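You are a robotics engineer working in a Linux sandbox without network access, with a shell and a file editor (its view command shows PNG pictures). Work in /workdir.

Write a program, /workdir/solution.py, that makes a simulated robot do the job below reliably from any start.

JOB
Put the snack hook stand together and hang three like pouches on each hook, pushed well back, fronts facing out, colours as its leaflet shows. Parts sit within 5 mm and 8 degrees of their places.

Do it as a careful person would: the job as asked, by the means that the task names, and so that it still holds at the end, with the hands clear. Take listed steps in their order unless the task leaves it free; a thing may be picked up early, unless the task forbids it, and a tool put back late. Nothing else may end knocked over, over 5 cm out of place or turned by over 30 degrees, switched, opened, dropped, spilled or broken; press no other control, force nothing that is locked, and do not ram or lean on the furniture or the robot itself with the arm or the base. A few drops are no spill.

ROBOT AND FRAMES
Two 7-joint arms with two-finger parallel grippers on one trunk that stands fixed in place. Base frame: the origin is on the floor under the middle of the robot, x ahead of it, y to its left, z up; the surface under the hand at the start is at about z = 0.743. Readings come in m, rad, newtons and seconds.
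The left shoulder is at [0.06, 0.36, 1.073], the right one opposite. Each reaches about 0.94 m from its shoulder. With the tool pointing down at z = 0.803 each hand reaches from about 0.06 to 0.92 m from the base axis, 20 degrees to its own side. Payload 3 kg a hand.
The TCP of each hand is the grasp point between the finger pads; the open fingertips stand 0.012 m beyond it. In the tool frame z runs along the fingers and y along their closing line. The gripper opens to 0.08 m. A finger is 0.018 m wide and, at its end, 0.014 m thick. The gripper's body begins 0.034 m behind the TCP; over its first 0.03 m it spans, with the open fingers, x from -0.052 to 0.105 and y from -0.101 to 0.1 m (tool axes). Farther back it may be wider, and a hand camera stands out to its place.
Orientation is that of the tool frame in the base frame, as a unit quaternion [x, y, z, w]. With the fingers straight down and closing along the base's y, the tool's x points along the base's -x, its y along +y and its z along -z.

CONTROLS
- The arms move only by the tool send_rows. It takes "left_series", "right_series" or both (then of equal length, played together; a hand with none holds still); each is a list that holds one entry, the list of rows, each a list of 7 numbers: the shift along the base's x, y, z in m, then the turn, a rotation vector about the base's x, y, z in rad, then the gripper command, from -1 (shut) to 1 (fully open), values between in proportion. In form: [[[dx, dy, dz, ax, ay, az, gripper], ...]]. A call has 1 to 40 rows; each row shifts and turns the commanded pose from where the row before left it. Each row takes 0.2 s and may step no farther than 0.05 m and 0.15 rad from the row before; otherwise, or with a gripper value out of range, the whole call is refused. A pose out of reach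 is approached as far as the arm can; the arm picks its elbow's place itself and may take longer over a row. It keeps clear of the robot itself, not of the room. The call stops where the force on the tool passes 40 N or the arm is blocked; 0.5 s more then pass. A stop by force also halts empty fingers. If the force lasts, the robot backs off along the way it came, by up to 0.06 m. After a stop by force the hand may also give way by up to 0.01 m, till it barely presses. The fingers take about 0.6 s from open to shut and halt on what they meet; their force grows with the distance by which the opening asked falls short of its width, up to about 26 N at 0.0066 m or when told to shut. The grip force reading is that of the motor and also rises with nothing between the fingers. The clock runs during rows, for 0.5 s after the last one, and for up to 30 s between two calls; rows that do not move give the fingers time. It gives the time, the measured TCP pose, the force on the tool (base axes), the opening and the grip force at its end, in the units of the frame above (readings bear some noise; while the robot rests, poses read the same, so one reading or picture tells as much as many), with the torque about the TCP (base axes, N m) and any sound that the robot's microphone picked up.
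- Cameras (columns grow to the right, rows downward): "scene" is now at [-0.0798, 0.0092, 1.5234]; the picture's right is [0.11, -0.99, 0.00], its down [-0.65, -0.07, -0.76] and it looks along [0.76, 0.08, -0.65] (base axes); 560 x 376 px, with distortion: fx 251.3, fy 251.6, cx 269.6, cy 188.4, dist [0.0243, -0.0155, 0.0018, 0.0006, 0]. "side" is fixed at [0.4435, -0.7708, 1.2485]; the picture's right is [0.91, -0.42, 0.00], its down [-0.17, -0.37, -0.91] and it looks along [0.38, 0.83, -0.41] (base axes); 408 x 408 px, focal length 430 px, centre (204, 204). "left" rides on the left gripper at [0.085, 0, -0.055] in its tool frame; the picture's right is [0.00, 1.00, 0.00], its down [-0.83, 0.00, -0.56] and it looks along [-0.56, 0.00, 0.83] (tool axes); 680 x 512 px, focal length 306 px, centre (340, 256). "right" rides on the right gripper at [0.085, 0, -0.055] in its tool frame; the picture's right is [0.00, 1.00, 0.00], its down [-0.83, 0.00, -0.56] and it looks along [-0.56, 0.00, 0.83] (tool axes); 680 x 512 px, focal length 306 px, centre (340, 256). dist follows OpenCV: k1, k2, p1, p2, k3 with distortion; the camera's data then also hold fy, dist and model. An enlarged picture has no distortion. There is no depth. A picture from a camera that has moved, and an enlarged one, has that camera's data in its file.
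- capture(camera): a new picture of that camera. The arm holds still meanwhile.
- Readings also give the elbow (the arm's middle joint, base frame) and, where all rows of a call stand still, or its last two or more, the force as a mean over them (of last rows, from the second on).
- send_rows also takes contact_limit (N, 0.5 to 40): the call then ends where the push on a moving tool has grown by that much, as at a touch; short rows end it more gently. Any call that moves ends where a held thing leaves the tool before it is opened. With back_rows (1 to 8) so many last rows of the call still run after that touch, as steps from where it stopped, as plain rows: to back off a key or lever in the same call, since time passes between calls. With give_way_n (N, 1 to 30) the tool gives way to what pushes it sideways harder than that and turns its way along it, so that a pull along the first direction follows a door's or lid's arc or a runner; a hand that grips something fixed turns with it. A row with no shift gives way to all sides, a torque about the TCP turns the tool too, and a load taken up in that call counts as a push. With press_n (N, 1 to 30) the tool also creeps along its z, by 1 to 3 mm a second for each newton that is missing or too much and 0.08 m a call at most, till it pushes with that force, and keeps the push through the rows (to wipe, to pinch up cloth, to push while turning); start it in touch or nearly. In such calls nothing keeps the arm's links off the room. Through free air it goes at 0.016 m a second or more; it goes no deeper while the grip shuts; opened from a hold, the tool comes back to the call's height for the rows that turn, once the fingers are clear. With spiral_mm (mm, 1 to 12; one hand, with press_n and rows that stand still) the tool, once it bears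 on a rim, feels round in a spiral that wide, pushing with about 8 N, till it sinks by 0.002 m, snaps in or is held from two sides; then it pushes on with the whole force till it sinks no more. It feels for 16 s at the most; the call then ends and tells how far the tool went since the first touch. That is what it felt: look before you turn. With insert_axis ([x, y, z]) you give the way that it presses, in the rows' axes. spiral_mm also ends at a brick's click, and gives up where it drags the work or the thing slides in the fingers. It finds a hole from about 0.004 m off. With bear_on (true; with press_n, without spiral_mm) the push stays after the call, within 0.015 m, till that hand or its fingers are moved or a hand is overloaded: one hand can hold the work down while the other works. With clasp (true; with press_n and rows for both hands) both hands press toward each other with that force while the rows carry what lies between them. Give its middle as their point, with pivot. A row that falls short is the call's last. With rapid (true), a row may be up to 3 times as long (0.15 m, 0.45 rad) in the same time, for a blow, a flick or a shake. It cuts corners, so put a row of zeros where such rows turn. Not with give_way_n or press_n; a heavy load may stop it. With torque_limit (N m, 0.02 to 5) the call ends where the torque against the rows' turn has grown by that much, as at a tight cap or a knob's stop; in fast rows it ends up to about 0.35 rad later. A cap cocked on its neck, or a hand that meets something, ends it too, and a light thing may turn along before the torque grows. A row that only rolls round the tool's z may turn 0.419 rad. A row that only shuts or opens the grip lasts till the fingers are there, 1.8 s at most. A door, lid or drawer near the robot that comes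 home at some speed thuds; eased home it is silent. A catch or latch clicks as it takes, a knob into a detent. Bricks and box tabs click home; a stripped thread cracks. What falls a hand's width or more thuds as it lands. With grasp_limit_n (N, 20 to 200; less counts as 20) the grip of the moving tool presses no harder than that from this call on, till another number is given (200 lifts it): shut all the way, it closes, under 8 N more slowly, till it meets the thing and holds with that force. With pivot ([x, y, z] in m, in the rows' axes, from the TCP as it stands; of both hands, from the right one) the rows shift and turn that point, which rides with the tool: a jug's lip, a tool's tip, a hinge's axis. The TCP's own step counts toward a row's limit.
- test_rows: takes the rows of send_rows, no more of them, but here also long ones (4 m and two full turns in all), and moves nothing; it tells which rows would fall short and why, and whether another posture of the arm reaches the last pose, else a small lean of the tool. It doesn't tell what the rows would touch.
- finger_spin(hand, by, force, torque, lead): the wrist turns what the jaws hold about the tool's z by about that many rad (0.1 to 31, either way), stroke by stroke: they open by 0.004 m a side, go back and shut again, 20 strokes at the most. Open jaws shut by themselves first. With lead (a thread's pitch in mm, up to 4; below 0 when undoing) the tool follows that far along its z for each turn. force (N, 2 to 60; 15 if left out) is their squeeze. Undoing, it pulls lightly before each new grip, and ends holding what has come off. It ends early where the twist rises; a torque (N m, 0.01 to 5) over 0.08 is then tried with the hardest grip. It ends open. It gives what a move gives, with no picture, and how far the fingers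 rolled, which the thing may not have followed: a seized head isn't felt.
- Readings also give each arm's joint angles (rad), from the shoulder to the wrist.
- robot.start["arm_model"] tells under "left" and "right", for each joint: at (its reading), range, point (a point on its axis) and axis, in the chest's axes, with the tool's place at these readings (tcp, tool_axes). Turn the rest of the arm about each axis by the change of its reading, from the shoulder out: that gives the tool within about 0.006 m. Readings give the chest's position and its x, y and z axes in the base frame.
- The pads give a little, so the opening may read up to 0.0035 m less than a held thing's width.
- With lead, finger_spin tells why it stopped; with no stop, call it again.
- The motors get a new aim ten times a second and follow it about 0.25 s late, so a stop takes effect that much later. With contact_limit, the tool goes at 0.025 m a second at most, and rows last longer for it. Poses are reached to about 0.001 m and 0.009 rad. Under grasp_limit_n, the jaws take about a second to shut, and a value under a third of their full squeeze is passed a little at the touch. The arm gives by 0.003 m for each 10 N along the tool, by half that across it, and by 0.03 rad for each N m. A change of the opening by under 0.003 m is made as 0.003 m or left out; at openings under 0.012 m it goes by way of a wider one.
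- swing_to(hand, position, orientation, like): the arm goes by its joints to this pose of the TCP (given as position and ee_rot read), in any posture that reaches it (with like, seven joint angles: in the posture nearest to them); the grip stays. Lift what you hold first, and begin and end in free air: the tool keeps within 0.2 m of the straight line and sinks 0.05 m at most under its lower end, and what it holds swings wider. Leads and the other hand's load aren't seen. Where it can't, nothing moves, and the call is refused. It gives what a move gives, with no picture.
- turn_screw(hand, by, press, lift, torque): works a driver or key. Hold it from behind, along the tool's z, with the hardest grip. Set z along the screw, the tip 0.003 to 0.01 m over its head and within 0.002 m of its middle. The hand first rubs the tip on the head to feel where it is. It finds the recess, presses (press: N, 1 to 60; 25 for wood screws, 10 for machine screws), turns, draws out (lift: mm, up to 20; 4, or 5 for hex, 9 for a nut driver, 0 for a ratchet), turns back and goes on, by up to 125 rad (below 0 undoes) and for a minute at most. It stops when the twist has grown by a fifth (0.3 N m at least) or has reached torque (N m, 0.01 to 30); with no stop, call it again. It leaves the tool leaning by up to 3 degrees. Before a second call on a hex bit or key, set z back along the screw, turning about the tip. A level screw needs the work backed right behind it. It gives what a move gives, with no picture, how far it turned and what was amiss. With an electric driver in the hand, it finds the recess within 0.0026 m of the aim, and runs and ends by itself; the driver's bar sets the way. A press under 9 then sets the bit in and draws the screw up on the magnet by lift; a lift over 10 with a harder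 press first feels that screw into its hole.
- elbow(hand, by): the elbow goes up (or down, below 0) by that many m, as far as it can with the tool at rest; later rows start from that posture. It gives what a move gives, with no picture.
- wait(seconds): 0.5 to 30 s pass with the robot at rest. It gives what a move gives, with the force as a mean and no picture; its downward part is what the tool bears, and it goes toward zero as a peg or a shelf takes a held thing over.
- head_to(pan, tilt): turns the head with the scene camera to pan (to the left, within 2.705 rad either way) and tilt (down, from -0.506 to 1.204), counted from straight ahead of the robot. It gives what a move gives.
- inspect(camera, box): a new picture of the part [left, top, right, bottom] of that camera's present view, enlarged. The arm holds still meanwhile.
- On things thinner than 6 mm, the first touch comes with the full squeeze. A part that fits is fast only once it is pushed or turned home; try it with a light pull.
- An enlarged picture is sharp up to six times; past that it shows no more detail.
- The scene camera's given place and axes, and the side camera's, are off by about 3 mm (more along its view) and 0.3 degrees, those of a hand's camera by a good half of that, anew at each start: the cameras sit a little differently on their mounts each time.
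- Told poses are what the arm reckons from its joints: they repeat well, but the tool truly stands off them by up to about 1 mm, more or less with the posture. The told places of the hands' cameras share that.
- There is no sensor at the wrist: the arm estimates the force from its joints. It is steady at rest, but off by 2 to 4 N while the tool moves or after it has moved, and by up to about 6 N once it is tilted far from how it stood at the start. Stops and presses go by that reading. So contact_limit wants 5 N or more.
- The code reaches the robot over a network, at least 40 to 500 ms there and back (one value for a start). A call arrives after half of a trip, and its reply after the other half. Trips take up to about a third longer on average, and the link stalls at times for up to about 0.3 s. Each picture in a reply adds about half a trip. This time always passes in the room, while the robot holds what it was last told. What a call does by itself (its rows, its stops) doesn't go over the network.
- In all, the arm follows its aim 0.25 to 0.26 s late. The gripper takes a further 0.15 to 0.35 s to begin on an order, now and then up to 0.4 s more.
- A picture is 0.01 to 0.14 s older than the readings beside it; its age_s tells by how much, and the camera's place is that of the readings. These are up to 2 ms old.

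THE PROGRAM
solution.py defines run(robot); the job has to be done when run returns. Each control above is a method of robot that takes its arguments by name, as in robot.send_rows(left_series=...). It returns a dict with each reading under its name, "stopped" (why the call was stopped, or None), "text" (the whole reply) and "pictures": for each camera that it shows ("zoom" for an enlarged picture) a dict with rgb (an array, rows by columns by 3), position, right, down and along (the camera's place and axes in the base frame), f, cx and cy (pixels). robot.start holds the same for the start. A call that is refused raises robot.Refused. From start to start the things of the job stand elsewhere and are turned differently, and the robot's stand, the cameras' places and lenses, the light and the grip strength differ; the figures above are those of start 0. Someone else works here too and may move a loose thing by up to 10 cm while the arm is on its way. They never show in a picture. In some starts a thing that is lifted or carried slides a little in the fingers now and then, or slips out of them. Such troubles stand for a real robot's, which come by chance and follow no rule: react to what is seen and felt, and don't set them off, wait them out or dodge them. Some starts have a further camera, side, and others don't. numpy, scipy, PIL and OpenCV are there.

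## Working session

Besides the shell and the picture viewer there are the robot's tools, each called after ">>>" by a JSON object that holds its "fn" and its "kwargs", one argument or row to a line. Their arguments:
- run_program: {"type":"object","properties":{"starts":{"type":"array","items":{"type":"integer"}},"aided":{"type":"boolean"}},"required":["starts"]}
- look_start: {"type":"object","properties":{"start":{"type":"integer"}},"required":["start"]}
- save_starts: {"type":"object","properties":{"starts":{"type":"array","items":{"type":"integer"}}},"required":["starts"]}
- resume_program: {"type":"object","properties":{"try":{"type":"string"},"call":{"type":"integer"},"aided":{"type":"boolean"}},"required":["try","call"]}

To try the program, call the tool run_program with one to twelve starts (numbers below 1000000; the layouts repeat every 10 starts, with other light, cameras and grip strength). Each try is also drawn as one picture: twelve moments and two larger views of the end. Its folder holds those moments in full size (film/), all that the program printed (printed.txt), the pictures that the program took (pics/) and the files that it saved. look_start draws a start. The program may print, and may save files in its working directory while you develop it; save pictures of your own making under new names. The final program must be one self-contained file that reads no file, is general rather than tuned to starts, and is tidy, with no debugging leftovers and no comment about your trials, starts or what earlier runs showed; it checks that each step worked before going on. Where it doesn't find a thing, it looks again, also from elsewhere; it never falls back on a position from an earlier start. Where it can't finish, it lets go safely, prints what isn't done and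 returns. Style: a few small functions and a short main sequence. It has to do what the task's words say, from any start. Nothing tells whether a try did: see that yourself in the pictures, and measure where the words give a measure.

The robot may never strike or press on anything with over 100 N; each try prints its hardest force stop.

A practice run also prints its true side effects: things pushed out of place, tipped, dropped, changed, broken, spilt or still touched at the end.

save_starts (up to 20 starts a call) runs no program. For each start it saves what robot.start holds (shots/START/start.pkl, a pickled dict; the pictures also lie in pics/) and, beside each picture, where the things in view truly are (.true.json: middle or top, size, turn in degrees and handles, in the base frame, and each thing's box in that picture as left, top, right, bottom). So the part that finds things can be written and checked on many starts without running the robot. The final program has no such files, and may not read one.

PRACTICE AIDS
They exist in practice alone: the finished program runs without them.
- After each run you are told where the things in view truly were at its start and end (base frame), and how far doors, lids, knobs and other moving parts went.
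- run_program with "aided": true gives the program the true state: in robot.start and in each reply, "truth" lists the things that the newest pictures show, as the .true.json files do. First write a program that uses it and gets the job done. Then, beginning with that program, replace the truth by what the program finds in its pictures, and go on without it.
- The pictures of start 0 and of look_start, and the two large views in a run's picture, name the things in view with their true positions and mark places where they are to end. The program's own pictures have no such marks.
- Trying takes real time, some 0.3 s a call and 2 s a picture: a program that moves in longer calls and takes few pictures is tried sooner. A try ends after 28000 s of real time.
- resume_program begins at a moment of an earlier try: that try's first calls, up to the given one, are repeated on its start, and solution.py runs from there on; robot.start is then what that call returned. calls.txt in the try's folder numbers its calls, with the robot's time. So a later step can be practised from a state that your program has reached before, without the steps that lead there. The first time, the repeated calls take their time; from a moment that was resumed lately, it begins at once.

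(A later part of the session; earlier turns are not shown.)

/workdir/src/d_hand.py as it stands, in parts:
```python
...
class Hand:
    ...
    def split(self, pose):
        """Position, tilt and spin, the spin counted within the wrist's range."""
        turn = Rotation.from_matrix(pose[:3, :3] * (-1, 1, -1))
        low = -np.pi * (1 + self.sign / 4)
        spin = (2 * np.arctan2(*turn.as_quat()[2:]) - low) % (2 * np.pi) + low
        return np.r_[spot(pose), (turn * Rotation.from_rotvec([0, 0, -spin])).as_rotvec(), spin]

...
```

```bash
cd /workdir; cat src/e_bench.py | sed -n 1,330p
```

```text
# ---------------------------------------------------------------- both hands among the things

HEADROOM = 285
READY, ANYHOW = ["ready"], ["ready", "standing", "on one side", "on the other"]
SKEWS = [at(yaw=yaw, roll=roll) for yaw, roll in product((0, -22, 22), repeat=2) if yaw or roll]


class Bench:
    """The table, the things known to be on it, and the two hands."""

    def __init__(self, robot):
        self.left, self.right = self.hands = Hand(robot, "left"), Hand(robot, "right")
        self.table, self.top, self.base = 743, None, Thing(BASE, at())
        self.things, self.dead_ends, self.setbacks = [], [], 0

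    def other(self, hand):
        return self.left if hand is self.right else self.right

    def hand_for(self, thing):
        return self.right if thing.shape.hole else self.left

    def known(self, but=None):
        return [thing for thing in self.things if thing.sure and thing is not but]

    def clear(self, bodies, gap, but=None):
        obstacles = [Thing(TABLE, at(z=self.table)), *self.known(but)]
        return not any(body.meets(obstacle, gap) for body in bodies for obstacle in obstacles)

    def door(self, hand, pose, opening=None, but=None, gap=0):
        """From where the hand can go straight up: that pose, or one drawn out from under the hooks."""
        for door in (at(x=-back) @ pose for back in range(0, 240, 20)):
            if not self.clear(hand.bodies([door], opening), gap, but):
                return None
            if self.clear(hand.bodies([at(z=z) @ door for z in range(25, 250, 25)], opening), 3, but):
                return door
        return None

    def raised(self, hand, pose, height):
        pose = at(z=max(0, self.table + height - spot(pose)[2])) @ pose
        while hand.slack(pose) < 4:
            pose[:2, 3] += 0.01 * (hand.shoulder - spot(pose))[:2]
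        return pose

    def route(self, hand, goal, lowest=HEADROOM):
        """The corners of a clear way to the goal: out, up, across, down and in."""
        doors = [end if (door := self.door(hand, end, gap=-6)) is None else door for end in (hand.pose, goal)]
        for height in range(0 if hand.load else lowest, 500, 30):
            across = [self.raised(hand, door, height) for door in doors]
            if self.clear(hand.bodies(hand.path(across, 25)[1:-1]), 12):
                return [doors[0], *across, doors[1], goal]
        raise Trouble(f"the {hand.side} hand has no clear way")

    def stand_aside(self, hand):
        aside = hold(700 if hand.load else 520, 520 * hand.sign, self.table + 360)
        hand.follow(self.route(hand, aside))
        if hand.twisted():
            hand.untwist(spot(aside))

    def travel(self, hand, goal, lowest=HEADROOM):
        if not near(goal, hand.pose, 5, 3):
            if hand.twisted():
                self.stand_aside(hand)
            other, route = self.other(hand), self.route(hand, goal, lowest)
            passing = product(hand.bodies(hand.path([hand.pose, *route])), other.bodies([other.pose]))
            if any(mine.meets(its, 20) for mine, its in passing):
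                self.stand_aside(other)
            hand.follow(route)

    def both(self, point=None, radius=0, screens=()):
        return [hand.look(point, radius, [self.other(hand).screen(), *screens]) for hand in self.hands]

    def look_round(self, point, radius, lean=10):
        """Views of the point from both sides and from above."""
        hand, views = self.left if point[1] > 50 else self.right, []
        aim = np.clip(point, (590, -600, self.table), (950, 700, self.table + 150))
        if norm(spot(self.other(hand).pose)[:2] - point[:2]) < 400:
            self.stand_aside(self.other(hand))
        for heading, slant in ((35, lean), (0, -18), (-35, lean)):
            self.travel(hand, self.raised(hand, lookout(aim, heading, 430, slant), 0), 260)
            hand.grip(80)
            views.append(hand.look(point, radius, self.known()))
        return views

    def sightings(self, thing, guesses, views):
        """The fits of a missing thing that put it to rest on something, and not in another's place."""
        def possible(other):
            alike = [it.middle() - other.middle() for it in self.known() if it.shape is thing.shape]
            return (other.middle()[2] > self.table - 3 and other.within(self.top, -90)
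                    and not self.clear([other], 8) and all(norm(offset) > 14 for offset in alike))

        return [(pose, score) for pose, score in ranked(thing.shape, guesses, views, loose(thing.shape, 4))
                if possible(Thing(thing.shape, pose))]

    def examine(self, thing):
        """Learns from close views exactly how the thing lies."""
        shape, thing.sure, score = thing.shape, False, 0
        views = self.look_round(thing.middle(), shape.boxes[0, 3:].max() + 45)
        guesses = [thing.pose, *fallen_poses(shape, views, np.r_[thing.middle()[:2], self.table], 80)]
        for _ in range(3):
            for thing.pose, score in self.sightings(thing, guesses, views)[:1]:
                guesses = flips(shape, thing.pose)
        if shape.hole:
            thing.pose = right_way_round(thing.pose, views)
        if shape is UPRIGHT:
            thing.pose = face_down(thing.pose)
        thing.sure = score > shape.proof
        return thing.sure

    def track_down(self, thing, hints):
        """Looks for a missing thing: where it was last, then where it came from, then all over."""
        shape, last, home = thing.shape, thing.middle()[:2], spot(thing.home)[:2]
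        hints, examined = [thing.pose, thing.home, *hints], []
        for where, lean in ((0.8 * last + 0.2 * home, 10), (0.2 * last + 0.8 * home, 0), (last, -5),
                            ((700, -350), 0), ((700, 50), 10), ((700, 450), 0)):
            ground = np.r_[where, self.table]
            views = self.look_round(ground, 400, lean)
            likely = self.sightings(thing, hints + fallen_poses(shape, views, ground, 280), views)[:3]
            guesses = [flip for pose, _ in likely for flip in flips(shape, pose)]
            for thing.pose, score in self.sightings(thing, guesses, views):
                if score > 0.8 * shape.proof and all(norm(thing.middle() - it) > 30 for it in examined):
                    examined.append(thing.middle())
                    if self.examine(thing):
                        return
        thing.pose = hints[0]
        raise Trouble(f"the {shape.name} was not found")

    def suits(self, hand, tool, grip, but=None, gap=3):
        """Whether the hand can come to that pose, and shut and open there."""
        return (hand.reaches(tool)
                and all(self.clear(hand.bodies([tool], width), gap, but) for width in (grip.opening, grip.width + 9))
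                and self.door(hand, at(z=39) @ tool, grip.opening, but) is not None)

    def usual_grip(self, thing, pose):
        """The usual grip that would take the thing at that pose, if there is one."""
        hand = self.hand_for(thing)
        for grip in thing.shape.usual if tilt_of(pose) < 12 else []:
            if (self.suits(hand, level(pose) @ grip.pose, grip, thing)
                    and self.clear(hand.bodies([level(pose) @ thing.shape.peek @ grip.pose], grip.opening), 3, thing)):
                return grip
        return None

    def places(self, thing, attitude):
        """Free places where the thing can rest that way, the handiest first."""
        turn = thing.shape.attitudes[attitude]
        settled = at(*-carry(turn, thing.shape.pivot)[:2], -thing.shape.lowest(turn)) @ turn
        spots = [at(x, y, self.table) for x, y in product(range(580, 790, 40), range(-450, 601, 75))]
        spots.sort(key=lambda it: norm(spot(it) - thing.middle()) - 3 * min(it[0, 3], 660))
        rests = [(it, self.top, 30) for it in spots] + [(self.base.pose @ at(-45, 0, 8), self.base, 0)]
        gap, places = 15 if attitude in READY else 35, []
        for middle, support, margin in rests:
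            for yaw in sorted(range(-150, 181, 30), key=abs):
                place = middle @ at(yaw=yaw) @ settled
                there = Thing(thing.shape, at(z=gap + 1) @ place)
                if (there.within(support, margin) and self.clear([there], gap, thing)
                        and (attitude not in READY or self.usual_grip(thing, place))):
                    places.append(place)
        return places

    def holds(self, thing, attitudes, skews, gap):
        """The ways to take the thing by a handle so as to rest it in one of these attitudes, the steepest
        first. Fingers that come a little askew square it up as they shut."""
        options, rng = [], np.random.default_rng(self.setbacks)
        for (rank, grip), attitude in product(enumerate(thing.shape.handles), attitudes):
            after = tilt_of(thing.shape.attitudes[attitude] @ grip.pose)
            for pose, skew in product(thing.twins(), skews) if after > 115 else ():
                tool = pose @ grip.pose @ skew
                merit = (min(tilt_of(tool), after + 10) + 10 * tool[2, 0] + 200 * np.trace(skew)
                         - rank / 7 + 8 * self.setbacks * rng.random())
                options += [(merit, tool, grip, attitude)] * int(tilt_of(tool) > 115)
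        for (_, tool, grip, attitude), hand in product(sorted(options, key=lambda it: -it[0]), self.hands):
            lift = next((z for z in (4, 9, 14) if self.suits(hand, at(z=z) @ tool, grip, gap=gap)), None)
            if lift and self.door(hand, at(z=lift) @ tool @ at(z=-35), grip.opening) is not None:
                pose = tool @ inv(grip.pose)
                yield hand, pose, grip._replace(pose=inv(pose) @ at(z=lift) @ tool), attitude

    def first_shift(self, thing, holds, places, wanted):
        """The first hand, pose, grip and wanted place with which the arm can make the whole move."""
        for hand, pose, grip, attitude in holds:
            hand_shape = gripper(round(grip.opening))
            fitting = (place for place in places(attitude) if hand_shape.lowest(place @ grip.pose) > self.table + 3
                       and not near(place, pose, 20, 15)
                       and self.suits(hand, place @ grip.pose, grip, thing) and wanted(place))
            for place in islice(fitting, 2):
                start, end = pose @ grip.pose, place @ grip.pose
                if hand.can_follow([self.raised(hand, start, HEADROOM), start, self.raised(hand, end, 200), end]):
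                    return hand, pose, grip, place
        return None

    def plan_shift(self, thing):
        """A shift that stands the thing up, or else lays it where that can be done."""
        def roomy(place):
            return all(self.usual_grip(thing, at(x, y) @ place @ at(yaw=x)) for x, y in product((-4, 4), repeat=2))

        def standing_up():
            return self.first_shift(thing, self.holds(thing, READY, sways, 3), places, roomy)

        def fresh(place):
            return not any(near(place, pose, 20, 15) for pose in self.dead_ends)

        def leads_on(place):
            if id(place) not in verdicts:
                thing.pose, before = place, thing.pose
                verdicts[id(place)] = fresh(place) and (roomy(place) or standing_up())
                thing.pose = before
            return verdicts[id(place)]

        for hand in self.hands:
            self.stand_aside(hand)
        places, sways, verdicts = cache(partial(self.places, thing)), thing.shape.sways, {}
        if plan := standing_up():
            return plan
        self.dead_ends.append(thing.pose)
        return (self.first_shift(thing, self.holds(thing, ANYHOW, sways + SKEWS, 3), places, leads_on)
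                or self.first_shift(thing, self.holds(thing, ANYHOW, sways + SKEWS, -4), places, fresh))

    def plan_stir(self, thing):
        """A hand and the ends of a stroke of its shut fingers across one end of the thing."""
        half = thing.shape.boxes[0, 3:]
        along = thing.pose[:3, half.argmax()] * half.max()
        crest = thing.middle() + (0, 0, half @ abs(thing.pose[2, :3]) - abs(along[2]) - 8)
        across = np.cross(along, (0, 0, 1)) / norm(along[:2])
        ways, ends = (sorted((it, -it), key=lambda it: it[0]) for it in (across, 0.7 * along))
        for way, end, lean, back, hand in product(ways, ends, range(0, 60, 11), range(15, 70, 5), self.hands):
            start, goal = (tiptoe(*crest + end + reach * way, lean, yaw_of(self.base.pose)) for reach in (-back, 25))
            if (hand.reaches(start) and self.clear(hand.bodies([start], 3), 2)
                    and self.door(hand, start @ at(z=-25), 3) is not None
                    and self.clear(hand.bodies(hand.path([start, goal], 15), 3), 2, thing)
                    and Thing(thing.shape, at(*40 * way) @ thing.pose).within(self.top, 0)):
                return hand, start, goal
        raise Trouble(f"the {thing.shape.name} lies where it cannot be gripped")

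    def stir(self, thing):
        """Brushes a thing that no grip suits, so that it comes to lie differently."""
        hand, start, goal = self.plan_stir(thing)
        hand.grip(0)
        self.travel(hand, start @ at(z=-25))
        thing.sure = False
        for pose in (start, goal, goal @ at(z=-25)):
            hand.move(pose, 4, contact_limit=7)
        self.track_down(thing, [thing.pose])

    def put_down(self, hand, place):
        thing = hand.load
        self.travel(hand, at(z=35) @ place @ hand.grasp)
        if hand.feel(place @ hand.grasp, 35):
            hand.rise(1)
        hand.release(16, 35)
        thing.pose = place

    def shift(self, thing, hand, pose, grip, place):
        tool = pose @ grip.pose
        hand.grip(grip.opening)
        self.travel(hand, tool @ at(z=-35))
        hand.trim(tool @ at(z=-35))
        thing.pose, thing.sure = pose, False
        if hand.move(tool, 2, contact_limit=7) or hand.move(at(z=-10) @ tool, 1.2, contact_limit=6):
            hand.rise(1.5)
        hand.take(thing, grip)
        hand.rise(35, 8)
        self.put_down(hand, place)
        if not self.examine(thing):
            raise Trouble(f"the {thing.shape.name} did not stay where it was put")

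    def make_ready(self, thing):
        """Gets the thing to stand where a usual grip can take it, and returns that grip."""
        for _ in range(6):
            for pose in thing.twins():
                if grip := self.usual_grip(thing, pose):
                    thing.pose = pose
                    return grip
            if plan := self.plan_shift(thing):
                self.shift(thing, *plan)
            else:
                self.stir(thing)
        raise Trouble(f"the {thing.shape.name} would not stand up")

    def pick(self, hand, thing, grip):
        shape = HEADERS[thing.shape.tint] if thing.shape.hole else thing.shape
        hand.grip(grip.opening)
        self.travel(hand, self.raised(hand, level(thing.pose) @ thing.shape.peek @ grip.pose, 0))
        thing.sure = False
        view = hand.look(screens=self.known())
        pose = level(refit(shape, thing.pose, [view], (2.5, 2.5, 0.5, 0, 0, 2)))
        hand.trim(at(z=30) @ pose @ grip.pose)
        hand.trim(pose @ grip.pose, 8)
        thing.pose = hand.pose @ inv(thing.shape.usual[0].pose)
        hand.take(thing, grip)
        hand.rise(55, 12)

    def fetch(self, thing, goal, watch):
        """Brings the thing to the goal in its usual grip, with the other hand watching from that pose."""
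        hand = self.hand_for(thing)
        if not hand.load:
            grip = self.make_ready(thing)
            self.travel(self.other(hand), watch)
            self.pick(hand, thing, grip)
        self.travel(hand, goal @ hand.grasp)
        self.travel(self.other(hand), watch)
```

View /workdir/runs/053_start147/film.png

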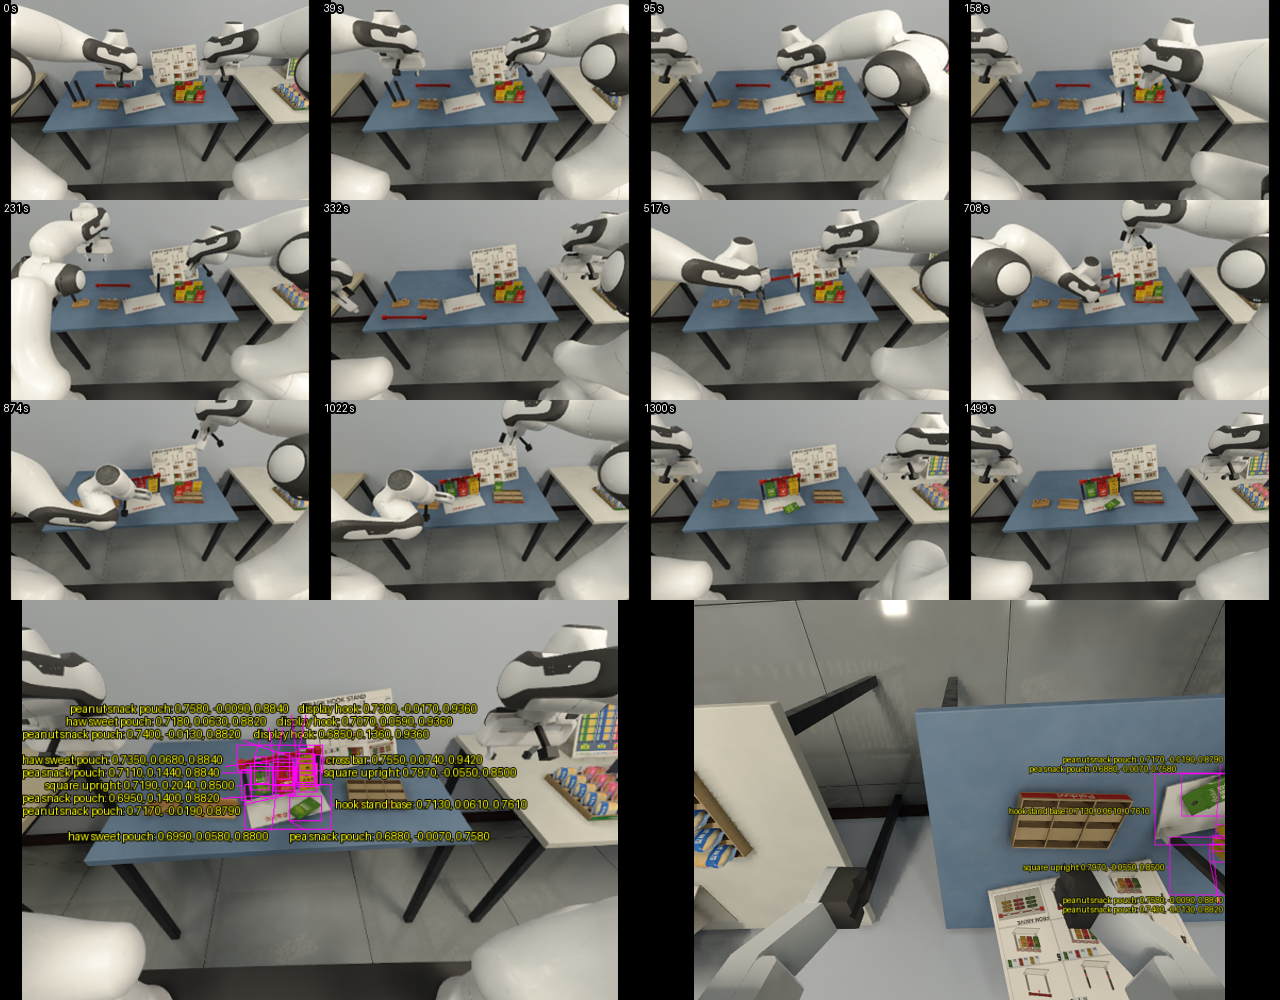

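```bash
cd /workdir && head -3 runs/053_start147/calls.txt | cut -c1-300; echo ...; tail -n 125 runs/053_start147/calls.txt | cut -c1-110 | head -125; ls runs/053_start147/pics/*.png | xargs -n1 basename | tail -40 | tr '\n' ' '
```

```text
1 2.0 s send_rows
2 2.2 s capture
3 4.0 s send_rows
...
716 1178.9 s send_rows
717 1179.1 s inspect
718 1181.5 s send_rows
719 1181.7 s inspect
720 1184.1 s send_rows
721 1184.3 s inspect
722 1198.7 s send_rows
723 1201.6 s send_rows
724 1201.8 s inspect
725 1204.2 s send_rows
726 1204.4 s inspect
727 1207.0 s send_rows
728 1207.2 s inspect
729 1225.3 s send_rows
730 1228.3 s test_rows
731 1233.8 s send_rows
732 1235.7 s send_rows
733 1240.1 s send_rows
734 1241.8 s send_rows
735 1242.7 s send_rows
736 1244.4 s send_rows
737 1246.1 s send_rows
738 1247.6 s send_rows
739 1249.2 s send_rows
740 1253.8 s send_rows
741 1254.7 s send_rows
742 1255.6 s send_rows
743 1256.5 s send_rows
744 1264.0 s send_rows
745 1265.9 s send_rows
746 1267.6 s send_rows
747 1269.1 s send_rows
748 1273.4 s send_rows
749 1276.9 s swing_to
750 1280.0 s send_rows
751 1280.2 s inspect
752 1282.6 s send_rows
753 1282.8 s inspect
754 1285.2 s send_rows
755 1285.4 s inspect
756 1299.6 s send_rows
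757 1302.2 s swing_to
758 1304.9 s test_rows
759 1310.4 s send_rows
760 1312.3 s send_rows
761 1314.0 s send_rows
762 1314.9 s send_rows
763 1315.8 s send_rows
764 1320.1 s send_rows
765 1321.8 s send_rows
766 1322.6 s send_rows
767 1324.5 s send_rows
768 1326.3 s send_rows
769 1327.5 s send_rows
770 1329.5 s send_rows
771 1333.1 s send_rows
772 1335.0 s send_rows
773 1335.9 s send_rows
774 1336.8 s send_rows
775 1337.7 s send_rows
776 1345.2 s send_rows
777 1346.9 s send_rows
778 1348.6 s send_rows
779 1350.3 s send_rows
780 1353.6 s send_rows
781 1353.8 s inspect
782 1356.2 s send_rows
783 1356.5 s inspect
784 1358.9 s send_rows
785 1359.1 s inspect
786 1364.7 s send_rows
787 1365.6 s send_rows
788 1367.5 s send_rows
789 1367.7 s capture
790 1368.0 s capture
791 1370.4 s send_rows
792 1370.6 s inspect
793 1373.0 s send_rows
794 1373.2 s inspect
795 1375.7 s send_rows
796 1375.8 s inspect
797 1388.8 s send_rows
798 1391.5 s send_rows
799 1391.7 s inspect
800 1394.3 s send_rows
801 1394.5 s inspect
802 1397.0 s send_rows
803 1397.2 s inspect
804 1413.6 s send_rows
805 1421.2 s send_rows
806 1424.0 s send_rows
807 1424.2 s capture
808 1424.5 s capture
809 1427.5 s send_rows
810 1429.6 s send_rows
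811 1434.6 s send_rows
812 1436.7 s send_rows
813 1436.9 s capture
814 1437.2 s capture
815 1440.2 s send_rows
816 1443.0 s send_rows
817 1448.0 s send_rows
818 1450.1 s send_rows
819 1450.3 s capture
820 1450.6 s capture
821 1453.6 s send_rows
822 1455.7 s send_rows
823 1463.2 s send_rows
824 1466.1 s send_rows
825 1466.3 s capture
826 1466.6 s capture
827 1469.6 s send_rows
828 1472.5 s send_rows
829 1477.5 s send_rows
830 1480.3 s send_rows
831 1480.5 s capture
832 1480.9 s capture
833 1483.9 s send_rows
834 1486.7 s send_rows
835 1491.0 s send_rows
836 1493.8 s send_rows
837 1494.0 s capture
838 1494.3 s capture
839 1496.5 s send_rows
840 1498.6 s send_rows
728_zoom.png 730_zoom.png 732_zoom.png 761_zoom.png 763_zoom.png 765_zoom.png 769_left.png 770_right.png 772_zoom.png 774_zoom.png 776_zoom.png 779_zoom.png 781_zoom.png 783_zoom.png 807_zoom.png 809_zoom.png 811_zoom.png 838_zoom.png 840_zoom.png 842_zoom.png 846_left.png 847_right.png 850_zoom.png 852_zoom.png 854_zoom.png 857_zoom.png 859_zoom.png 861_zoom.png 865_left.png 866_right.png 871_left.png 872_right.png 878_left.png 879_right.png 884_left.png 885_right.png 890_left.png 891_right.png 896_left.png 897_right.png 
```

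```bash
cd /workdir && cat src/b_things.py | sed -n 1,175p
```

```text
# ---------------------------------------------------------------- things

Grip = namedtuple("Grip", "pose width opening squeeze", defaults=[80])


class Shape:
    """A tint and a body of boxes: middle x, y, z, then half sizes. Bulges are boxes without edges.
    Proof is the least score at which it counts as seen."""

    def __init__(self, name, tint, boxes, hole=0, bulges=(), proof=0.3):
        self.name, self.tint, self.hole, self.edged, self.proof = name, tint, hole, len(boxes), proof
        self.boxes, self.pivot = np.array([*boxes, *bulges], float), np.zeros(3)
        self.radius = norm(abs(self.boxes[:, :3]) + self.boxes[:, 3:], axis=1).max()

    def outline(self, width, count, eye=None):
        """Pairs of points just inside and outside the edges. Given an eye, only those of the
        silhouette, and the edges of steel blocks that are in sight."""
        rng = np.random.default_rng(0)
        share = self.boxes[:self.edged, 3:].ravel() ** 0.8
        box, axis = np.divmod(rng.choice(share.size, count, p=share / share.sum()), 3)
        middle, half, along = self.boxes[box, :3], self.boxes[box, 3:], np.eye(3)[axis]
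        out = rng.choice([-1, 1], (count, 3)) * (1 - along)
        edge = middle + half * (out + along * rng.uniform(-0.9, 0.9, (count, 1)))
        step = width * rng.uniform(0.2, 1, (count, 1))
        pairs = np.array([edge - np.minimum(step, half) * out, edge + step * out])
        if eye is not None:
            crease = self.hides(eye, edge + 0.2 * out, np.inf)
            across = np.cross(along, edge - eye)
            across *= step * np.sign((across * out).sum(1, keepdims=True)) / norm(across, axis=1, keepdims=True)
            pairs = np.where(crease[:, None], [edge - across, edge + across], pairs)
            glinting = (self.tint == "steel") & (np.median(half, axis=1) > 2) & ~self.hides(eye, edge + 0.2 * out, 1)
            pairs = pairs[:, glinting | ~crease]
        if self.hole:
            angle = np.linspace(0, 2 * np.pi, count // 8, endpoint=False)
            ring = np.column_stack([0 * angle, np.cos(angle), np.sin(angle)])
            step = np.minimum(step[:len(ring)], self.hole)
            pairs = np.hstack([pairs, [ring * (self.hole + step), ring * (self.hole - step)]])
        return pairs

    def hides(self, eye, points, depth):
        """Which rays from the eye through the points meet the body within that depth."""
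        rays = (points - eye)[:, None] + 1e-9
        middle, half = (self.boxes[:, :3] - eye) / rays, self.boxes[:, 3:] / abs(rays)
        enter, leave = (middle - half).max(2), (middle + half).min(2)
        return ((enter < leave) & (enter < depth) & (leave > 0)).any(1)

    def bounds(self, pose):
        """Middles and half sizes of the upright boxes that enclose its boxes at that pose."""
        return carry(pose, self.boxes[:, :3]), self.boxes[:, 3:] @ abs(pose[:3, :3]).T

    def lowest(self, pose):
        return np.subtract(*self.bounds(pose))[:, 2].min()


class Part(Shape):
    """A shape that gets picked up: by a usual grip where it stands, by a handle (the best first) where
    it has fallen. Its first box is the main one, and its twins are the moves that leave it the same.
    Set down with a tilt up to its sway, it rights itself; beyond that it topples by its fall."""

    def __init__(self, name, tint, boxes, usual, handles, twins=(at(),), sway=0, fall=90, **details):
        super().__init__(name, tint, boxes, **details)
        self.usual, self.handles, self.twins, self.pivot = usual, handles, twins, self.boxes[0, :3]
        topple = at(roll=fall) if self.boxes[0, 3] > self.boxes[0, 4] else at(pitch=fall)
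        self.attitudes = {"ready": at(), "standing": at(), "on one side": topple, "on the other": inv(topple)}
        self.sways = [at(pitch=pitch) for pitch in {0, -sway, sway}]
        self.peek = at(-60, 10, 80) if self.hole else at(-35, 0, 80)


class Thing:
    """A shape at a pose. It is not sure while it is handled or missing."""

    def __init__(self, shape, pose):
        self.shape, self.pose, self.home = shape, pose, pose
        self.sure, self.mounted = True, False

    def middle(self):
        return carry(self.pose, self.shape.pivot)

    def twins(self):
        return sorted((self.pose @ twin for twin in self.shape.twins), key=lambda pose: -pose[0, 0])

    def hides(self, eye, points, depth):
        return self.shape.hides(carry(inv(self.pose), eye), carry(inv(self.pose), points), depth)

    def within(self, support, margin):
        middle, half = self.shape.bounds(inv(support.pose) @ self.pose)
        top = support.shape.boxes[0]
        return (abs(middle - top[:3]) + half < top[3:] - margin)[:, :2].all()

    def apart(self, other, gap):
        middle, half = other.shape.bounds(inv(self.pose) @ other.pose)
        boxes = self.shape.boxes[:, None]
        return (abs(boxes[..., :3] - middle) > boxes[..., 3:] + half + gap).any(2)

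    def meets(self, other, gap):
        if norm(spot(self.pose) - spot(other.pose)) > self.shape.radius + other.shape.radius + gap:
            return False
        apart = self.apart(other, gap)
        return not (apart.all() or (apart | other.apart(self, gap).T).all())


@cache
def gripper(opening):
    fingers = [(0, side * (opening / 2 + y), z, half_x, half_y, half_z) for side in (-1, 1)
               for y, z, half_x, half_y, half_z in ((7, 2.5, 9, 7, 9.5), (18, -21, 11, 10, 14))]
    body = [(0, 0, -70, 21, 102, 36), (0, 0, -113, 18, 92, 9), (-41, 0, -65, 11, 30, 17), (0, 0, -185, 50, 50, 79)]
    camera = [(91, 0, -67, 17, 16, 17), (50, 0, -80, 30, 16, 10)]
    return Shape("gripper", None, fingers + body + camera)


def pads(opening):
    return Shape("finger pad", "black",
                 [(0.2, side * (opening / 2 + 5), 2.55, 8.85, 4.67, 7.45) for side in (-1, 1)])


def handles(axis, width, points, squeeze=80):
    """The grips from all round that close along that axis on one of the points."""
    turn = {"x": at(yaw=90), "y": at(), "z": at(roll=90)}[axis]
    return [Grip(at(*point) @ turn @ hold(lean=lean, spin=spin), width, min(width + 22, 80), squeeze)
            for point, lean, spin in product(points, range(-180, 180, 9), (0, 180))]


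def pouch(tint):
    pinch = hold(0, -18, -4, tip=18, spin=90) @ at(z=-12)
    return Part(tint + " pouch", tint, [(0, 0, -43, 1, 33, 57)], hole=6, bulges=[(0, 0, -62, 9.5, 20, 25)], fall=96,
                usual=[Grip(at(z=-100, pitch=-lean) @ at(z=100) @ pinch, 1.8, 28) for lean in range(7)],
                handles=handles("y", 66, [(0, 0, -42), (0, 0, -80)], squeeze=18)
                + handles("x", 1.8, [(0, -19, -4), (0, 19, -4)]) + handles("y", 66, [(0, 0, 0)], squeeze=6))


SOCKETS = (-135, 135)
SEATS = (80, 0, -80)
CELLS = [at(x, y) for x in (-55, 0, 55) for y in (-73, 0, 73)]
TABLE = Shape("table", None, [(800, 0, -50, 2000, 2000, 50)])
TOP = Shape("table top", "blue", [(350, 0, -15, 350, 650, 15)])
LINK = Shape("arm", None, [(0, 0, 0, 60, 105, 60)])
HOLDER = Shape("holder", "wood", [(0, 0, 6, 35, 60, 6)] + [(0, y, 24, 14, 14, 12) for y in (-30, 30)])
REST = Shape("hook rest", "wood", [(-20, 0, 4, 40, 75, 4), (0, 0, 26, 2.5, 75, 19)])
CARTON = Shape("carton", "wood", [(0, 0, -90, 70, 114, 14)])
BANNER = Shape("carton's banner", "red", [(-70, 0, -90, 3, 114, 14)])
BASE = Shape("base", "grey", [(0, 0, 4, 75, 150, 4)] + [(50, y, 23, 11.5, 11.5, 15) for y in SOCKETS])
BASE_EDGES = Shape("base", "steel", BASE.boxes, proof=0.55)
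POSTS = Shape("pair of uprights", "black", [(50, y, 123, 8, 8, 85) for y in SOCKETS], proof=0.35)
UPRIGHT = Part("upright", "black", [(0, 0, 100, 8, 8, 100)],
               usual=[Grip(hold(z=188, lean=32), 16, 36)],
               handles=handles("y", 16, [(0, 0, 180), (0, 0, 150), (0, 0, 110)]),
               twins=[at(0, 0, z, yaw, 0, roll) for yaw in (0, 90, 180, 270) for z, roll in ((0, 0), (200, 180))],
               proof=0.35)
BAR = Part("cross bar", "red", [(0, 0, 14.1, 2.5, 124, 11.9)]
           + [(0, y, 13.75, 11.5, 11.5, 13.75) for y in SOCKETS]
           + [(0, y + lug, 29, 2.5, 1.5, 3) for y in SEATS for lug in (-15, 15)],
           usual=[Grip(hold(z=22, tip=-14, spin=-90), 4.8, 30)],
           handles=handles("y", 34.6, [(0, y, 32) for y in (0, 80, -80)])
           + handles("y", 23, [(9, y, 14) for y in SOCKETS])
           + handles("z", 23.8, [(0, y, 14) for y in SEATS]) + handles("x", 4.8, [(0, y, 14) for y in SEATS]),
           twins=[at(), at(yaw=180)], sway=18, proof=0.45)
HOOK = Part("hook", "steel", [(-49.5, 0, 0, 44, 1.4, 1.4), (0, 0, 20.3, 5.75, 11, 1.7)]
            + [(x, 0, 6.5, 1.4, 11, 12.5) for x in (-4.35, 4.35)]
            + [(-93 - x, 0, 0.4 * x, 1.25, 1.3, 1.3) for x in np.arange(1.25, 12, 2.5)],
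            usual=[Grip(hold(z=23, tip=-22, spin=-90), 11.3, 30)],
            handles=handles("x", 11.3, [(0, 0, 19), (0, -8, 12), (0, 8, 12)])
            + handles("y", 22, [(0, 0, 10)]) + handles("z", 28, [(0, 0, 8)])
            + [grip for axis in "yz" for grip in handles(axis, 2.8, [(-30, 0, 0), (-75, 0, 0)])],
            sway=18, proof=0.5)
TIP = Shape("hook's tip", "steel", [(-75.5, 0, 0, 17.5, 1.4, 1.4), *HOOK.boxes[4:]], proof=0.55)
POUCHES = {tint: pouch(tint) for tint in ("green", "red", "yellow")}
HEADERS = {tint: Shape(tint + " pouch", tint, [(0, 0, -4, 1, 33, 18)], hole=6, bulges=[(0, 0, -50, 1.2, 33, 32)])
           for tint in POUCHES}
```

```bash
cd /workdir && python - <<'E'
from PIL import Image, ImageDraw
names="728_zoom 730_zoom 732_zoom 761_zoom 763_zoom 765_zoom 779_zoom 781_zoom 783_zoom 807_zoom 809_zoom 811_zoom 838_zoom 840_zoom 842_zoom 857_zoom 859_zoom 861_zoom".split()
W=Image.new('RGB',(300*6,300*3))
for i,n in enumerate(names):
    im=Image.open(f'/workdir/runs/053_start147/pics/{n}.png').convert('RGB'); im.thumbnail((300,300))
    ImageDraw.Draw(im).text((3,3),n,fill=(255,255,0))
    W.paste(im,(300*(i%6),300*(i//6)))
W.save('/workdir/v/m147.png')
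E
cat dev/hook.py | head -150; cat build.py | head -50
```

```text
# ================= development wrapper (not part of the final program)
import pickle, traceback, sys, time, base64, zlib
np.set_printoptions(precision=1, suppress=True, linewidth=200)
CFG = dict(drop={}, salt=0, resume=None, until=None, cap=2600)
class _Cap(Exception): pass
_S = dict(n=0, t=0, pic=0, job=None, plan={})
def _six(T): return np.r_[spot(T), Rotation.from_matrix(T[:3, :3]).as_euler('ZYX', degrees=True)]
_ROWS = {'upright': 30, 'bar': 26, 'hook': 24, 'pouch': 30}
class _Robot:
    def __init__(s, r): s.r = r; s.start = r.start; s.Refused = r.Refused
    def raw(s, name, kw):
        if _S['t'] - _S.setdefault('t0', s.start.get('t', 0)) > CFG['cap']: raise _Cap()
        r = getattr(s.r, name)(**kw); _S['n'] += 1; _S['t'] = r.get('t', _S['t']); return r
    def inject(s, h, kw):
        hand = getattr(_S['job'], h); rows = kw[h + '_series'][0]
        if not hand.load or not np.abs(np.array(rows)[:, :3]).sum(): return
        kind = hand.load.shape.name.split()[-1]; key = id(hand.load), _S.get('step')
        if key not in _S['plan']: _S['plan'][key] = int(_S['rng'].integers(4, _ROWS[kind])) if _S['rng'].random() < CFG['drop'].get(kind, 0) else 10 ** 6
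        k = _S['plan'][key]; _S['plan'][key] -= len(rows)
        if k >= len(rows): return
        _S['plan'][key] = 10 ** 6; g = min(hand.last_grip.width + 12, 80) / 40 - 1
        new = rows[:k] + [[*r[:6], g] for r in rows[k:k + 6]]
        s.raw('send_rows', {**kw, h + '_series': [new[:40]]})
        s.raw('send_rows', {h + '_series': [[[0] * 6 + [g]] * 4]})
        r = s.raw('wait', dict(seconds=0.5)); r['stopped'] = 'INJECTED: the held thing left the tool'; return r
    def __getattr__(s, name):
        def call(**kw):
            h = 'left' if 'left_series' in kw else 'right'
            r = (name == 'send_rows' and s.inject(h, kw)) or s.raw(name, kw)
            for p in (r.get('pictures') or {}).values():
                p['truth'] = r.get('truth') or []; p['n'] = _S['n']
            if name == 'test_rows' and 'short' in r['text']: print('  #%d test %s' % (_S['n'], r['text'][:260]))
            if name == 'send_rows':
                rows = kw[h + '_series'][0]
                who = [f.name for f in traceback.extract_stack()[:-2] if f.name not in ('main', 'run', '<module>', '_run', 'move', 'follow')][-3:]
                print('  #%d %.0fs %s %s n%d p%s F%s w%.1f J%s' % (_S['n'], _S['t'], h[0].upper(), '/'.join(who), len(rows), 1000 * np.array(r[h + '_position']), np.array(r[h + '_force']), 1000 * r[h + '_grip_width'], np.array(r[h + '_joint angles'])),
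                      ('STOP ' + ('touch' if 'changed by as much' in r['stopped'] else '!!' + r['stopped'])) if r['stopped'] else '', '!!REACH ' + r['text'].split('as far as the arm can:')[1].split('\n')[0][:150] if 'out of reach' in r['text'] else '')
            if name == 'swing_to': print('  #%d untwist' % _S['n'], kw['hand'])
            return r
        return call
_vi = View.__init__
def _vinit(self, picture, shift=0.0, white=1.0, screens=()):
    _vi(self, picture, shift, white, screens)
    self.truth, self.n, self.white = picture.get('truth', []), picture.get('n', 0), white
    self.meta = {k: v for k, v in picture.items() if k not in ('rgb', 'truth')}; self.shift = shift
View.__init__ = _vinit
_NAMES = {'base': 'base', 'upright': 'upright', 'cross': 'cross', 'hook': 'display', 'green': 'pea snack', 'red': 'haw', 'yellow': 'peanut', "hook's": 'display'}
_MID = {'base': (0, 0, 19), 'upright': (0, 0, 100), 'cross': (0, 0, 16), 'display': (-50, 0, 8)}
def _key(shape): return _NAMES.get(shape.name.split()[0]) if shape.name != 'hook rest' else None
def _truths(shape, views):
    out = {}; key = _key(shape)
    for v in views:
        for t in v.truth:
            if key and key in t['name']:
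                c = 1000 * np.array(t['centre']); y = t['yaw'] + 90
                if key == 'upright': y = (y + 45) % 90 - 45
                if key == 'cross': y = (y + 90) % 180 - 90
                T = at(*c, y, pitch=-t['tilt'] * (key == 'display' and t['tilt'] < 15)) @ at(*-np.array(_MID.get(key, (0, 0, -43))))
                out[tuple(np.round(c / 8))] = (T, t['tilt'], c)
    return list(out.values())
def _err(shape, pose, views):
    T = _truths(shape, views)
    if not T: return ''
    m = carry(pose, _MID.get(_key(shape), (0, 0, -43))); t, tilt, c = min(T, key=lambda t: norm(t[2] - m))
    if tilt > 15 or tilt_of(pose) > 15: return 'errc%s tilt %d/%d yaw %d/%d' % (m - c, tilt_of(pose), tilt, yaw_of(pose), yaw_of(t)) + ' !!OFF' * bool(norm(m - c) > 5 or (abs(tilt - tilt_of(pose)) > 10 and shape is not UPRIGHT))
    mid = at(z=100) if shape.name == 'upright' else at(-100) if 'tip' in shape.name else np.eye(4)
    e = _six(inv(t @ mid) @ pose @ mid)
    if shape.name in ('upright', 'cross bar'): e[3] = (e[3] + 45) % 90 - 45
    return 'err%s tilt %d' % (e, tilt) + ' !!OFF' * bool(norm(e[:3]) > 4.5 or abs(e[3:]).max() > 5)
def _dump(kind, shape, views, **kw):
    _S['pic'] += 1
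    pk = lambda s: (s.name, s.tint, s.boxes, s.hole)
    pickle.dump(dict(kind=kind, shape=pk(shape), who=[f.name for f in traceback.extract_stack()[:-2] if f.name != 'refit'][-3:], truths=_truths(shape, views), table=_S['job'].table,
                     views=[dict(meta=v.meta, shift=v.eye - 1000 * np.array(v.meta['position']), white=v.white, n=v.n, truth=v.truth, screens=[(pk(s.shape), s.pose) for s in v.screens]) for v in views], **kw), _S['log'])
    _S['log'].flush()
_fit, _ranked = fit, ranked
def fit(shape, guess, views, doubt, wary=False):
    pose, score = _fit(shape, guess, views, doubt, wary)
    if _S.get('in'): return pose, score
    _dump('fit', shape, views, guess=guess, doubt=doubt, pose=pose, score=score)
    print('FIT %d %s %s %.2f' % (_S['pic'], [f.name for f in traceback.extract_stack()[:-1] if f.name not in ('refit', 'look')][-1], shape.name, score), 'at', _six(pose), 'd', _six(inv(guess) @ pose), _err(shape, pose, views))
    return pose, score
def ranked(shape, guesses, views, doubt):
    _S['in'] = 1; t0 = time.time(); guesses = list(guesses)
    try: found = _ranked(shape, guesses, views, doubt)
    finally: _S['in'] = 0
    _dump('ranked', shape, views, guesses=guesses, doubt=doubt, found=found)
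    print('RANK %d' % _S['pic'], traceback.extract_stack()[-2].name, shape.name, '%.0fs' % (time.time() - t0), ' '.join('%.2f' % s for _, s in found[:5]), *(('at', _six(found[0][0]), _err(shape, found[0][0], views)) if found else ()))
    return found
_plan = Bench.plan_shift
def _plan_shift(self, thing):
    t0 = time.time(); _save('plan', thing); r = _plan(self, thing)
    if not r: print('Plan #%d STIR' % _S['n'], thing.shape.name, _six(inv(self.base.pose) @ thing.pose @ at(*thing.shape.pivot)).round()); return r
    hand, pose, grip, place = r
    print('Plan #%d %.0fs %s %s w%.0f from %s tilt %d tool %d -> %s yaw %d tilt %d tool %d' % (_S['n'], time.time() - t0, thing.shape.name, hand.side, grip.width, thing.middle().round() - (0, 0, round(self.table)), tilt_of(pose), 180 - tilt_of(pose @ grip.pose), carry(place, thing.shape.pivot)[:2].round(), yaw_of(place), tilt_of(place), 180 - tilt_of(place @ grip.pose)))
    return r
Bench.plan_shift = _plan_shift
_SHAPES = [BASE, CARTON, HOLDER, REST, BAR, UPRIGHT, HOOK, *POUCHES.values(), BANNER]
def _save(tag, thing=None):
    j = _S['job']; ix = lambda t: j.things.index(t) if t else None
    st = dict(n=_S['n'], tag=tag, thing=ix(thing), step=_S.get('step'), table=j.table, top=j.top and j.top.pose, colours=j.colours, base=j.base.pose,
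              things=[(_SHAPES.index(t.shape), {k: v for k, v in vars(t).items() if k != 'shape'}) for t in j.things],
              hands=[dict(opening=h.opening, offset=h.offset, white=h.white, grasp=h.grasp, last_grip=h.last_grip and tuple(h.last_grip), lens_pose=h.lens_pose, lens=h.lens and h.lens.meta, load=ix(h.load), pose=h.pose, width=h.width) for h in j.hands])
    pickle.dump(st, _S['states']); _S['states'].flush()
def _load(j, st):
    j.table, j.colours, j.base.pose = st['table'], st['colours'], st['base']; j.top = Thing(TOP, st.get('top', at(530, 70, j.table)))
    for i, d in st['things']:
        t = j.base if i == 0 else Thing(_SHAPES[i], at()); vars(t).update(d); j.things.append(t)
    for h, d in zip(j.hands, st['hands']):
        vars(h).update(d); h.load = None if d['load'] is None else j.things[d['load']]
        h.last_grip = d['last_grip'] and Grip(*d['last_grip'])
        h.lens = d['lens'] and View({**d['lens'], 'rgb': np.zeros((512, 680, 3))})
    _S['n'] = st['n']
_regroup = Job.regroup
def _rg(self): _save('regroup'); print('Regroup #%d' % _S['n']); _regroup(self)
Job.regroup = _rg
def _step(job, name, step):
    st = CFG['resume']
    if st:
        if st['step'] != name: return True
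        CFG['resume'] = None
        if st['tag'] == 'regroup': job.regroup()
    _S['step'] = name; _save('step'); print('== %s #%d %.0fs' % (name, _S['n'], _S['t']))
    if job.attempt(name, step): return True
    print('Failed', name); _S['fails'] = _S.get('fails', 0) + 1
    if _S['fails'] >= CFG.get('fails', 1): raise _Cap()
    job.attempt('let go', job.let_go)
def _run(robot, job):
    done = True
    for name, step in job.building_steps():
        if not done and not ('hook' in name and job.stock(BAR)[0].mounted): break
        done = _step(job, name, step) and done
        if CFG['until'] == name: done = False; break
    for k in range(2 if done else 0):
        for p in job.left_over():
            _step(job, 'pouch %d %s %d' % (job.things.index(p) - 2, p.shape.tint, k), partial(job.hang_pouch, p))
            if CFG['until'] == job.things.index(p) - 2: return
    done = done and not job.left_over() and _step(job, 'last look', job.last_look)
    job.attempt('clear', job.clear_hands)
    print('Done.' if done else 'Not done:', len(job.left_over()))
def run(robot):
    _S['log'] = open('fits.pkl', 'wb'); _S['states'] = open('states.pkl', 'wb')
    _S['rng'] = np.random.default_rng([CFG['salt'], zlib.crc32(robot.start['pictures']['scene']['rgb'].tobytes()) if 'scene' in (robot.start.get('pictures') or {}) else 0])
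    if 'mix' in CFG['drop']: CFG['drop'] = [dict(pouch=.7), dict(hook=1, pouch=.5), dict(upright=1, bar=1, hook=1, pouch=.3)][int(_S['rng'].integers(3))]; print(CFG['drop'])
    robot = _Robot(robot); job = _S['job'] = Job(robot)
    if CFG['resume']: _load(job, CFG['resume'])
    try: _run(robot, job)
    except _Cap: print('Not done: time cap')
# build.py final | dev [drop=pouch:1,hook:.5] [salt=n] [until=name|count] [resume=run:call] [extra=file]
import sys,glob,pickle,base64,ast
src=''.join(open(f).read() for f in sorted(glob.glob('/workdir/src/*.py')))
if sys.argv[1]!='final':
    src+=open('/workdir/dev/hook.py').read(); o=dict(a.split('=') for a in sys.argv[2:])
    if 'drop' in o: src+="CFG['drop'] = %r\n"%{k:float(v) for k,v in (x.split(':') for x in o['drop'].split(','))}
    for k in ('salt','cap','fails'):
        if k in o: src+="CFG[%r] = %s\n"%(k,o[k])
    if 'until' in o: src+="CFG['until'] = %r\n"%(int(o['until']) if o['until'].isdigit() else o['until'])
    if 'resume' in o:
        run,n=o['resume'].split(':'); f=open(glob.glob(f'/workdir/runs/{run}/states.pkl')[0],'rb')
        while (st:=pickle.load(f))['n']!=int(n): pass
        print('resume',st['step'],st['tag']); src+="CFG['resume'] = pickle.loads(base64.b64decode(%r))\n"%base64.b64encode(pickle.dumps(st))
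    if 'extra' in o: src+=open(o['extra']).read()
ast.parse(src); open('/workdir/solution.py','w').write(src); print(src.count('\n'),'lines')
```

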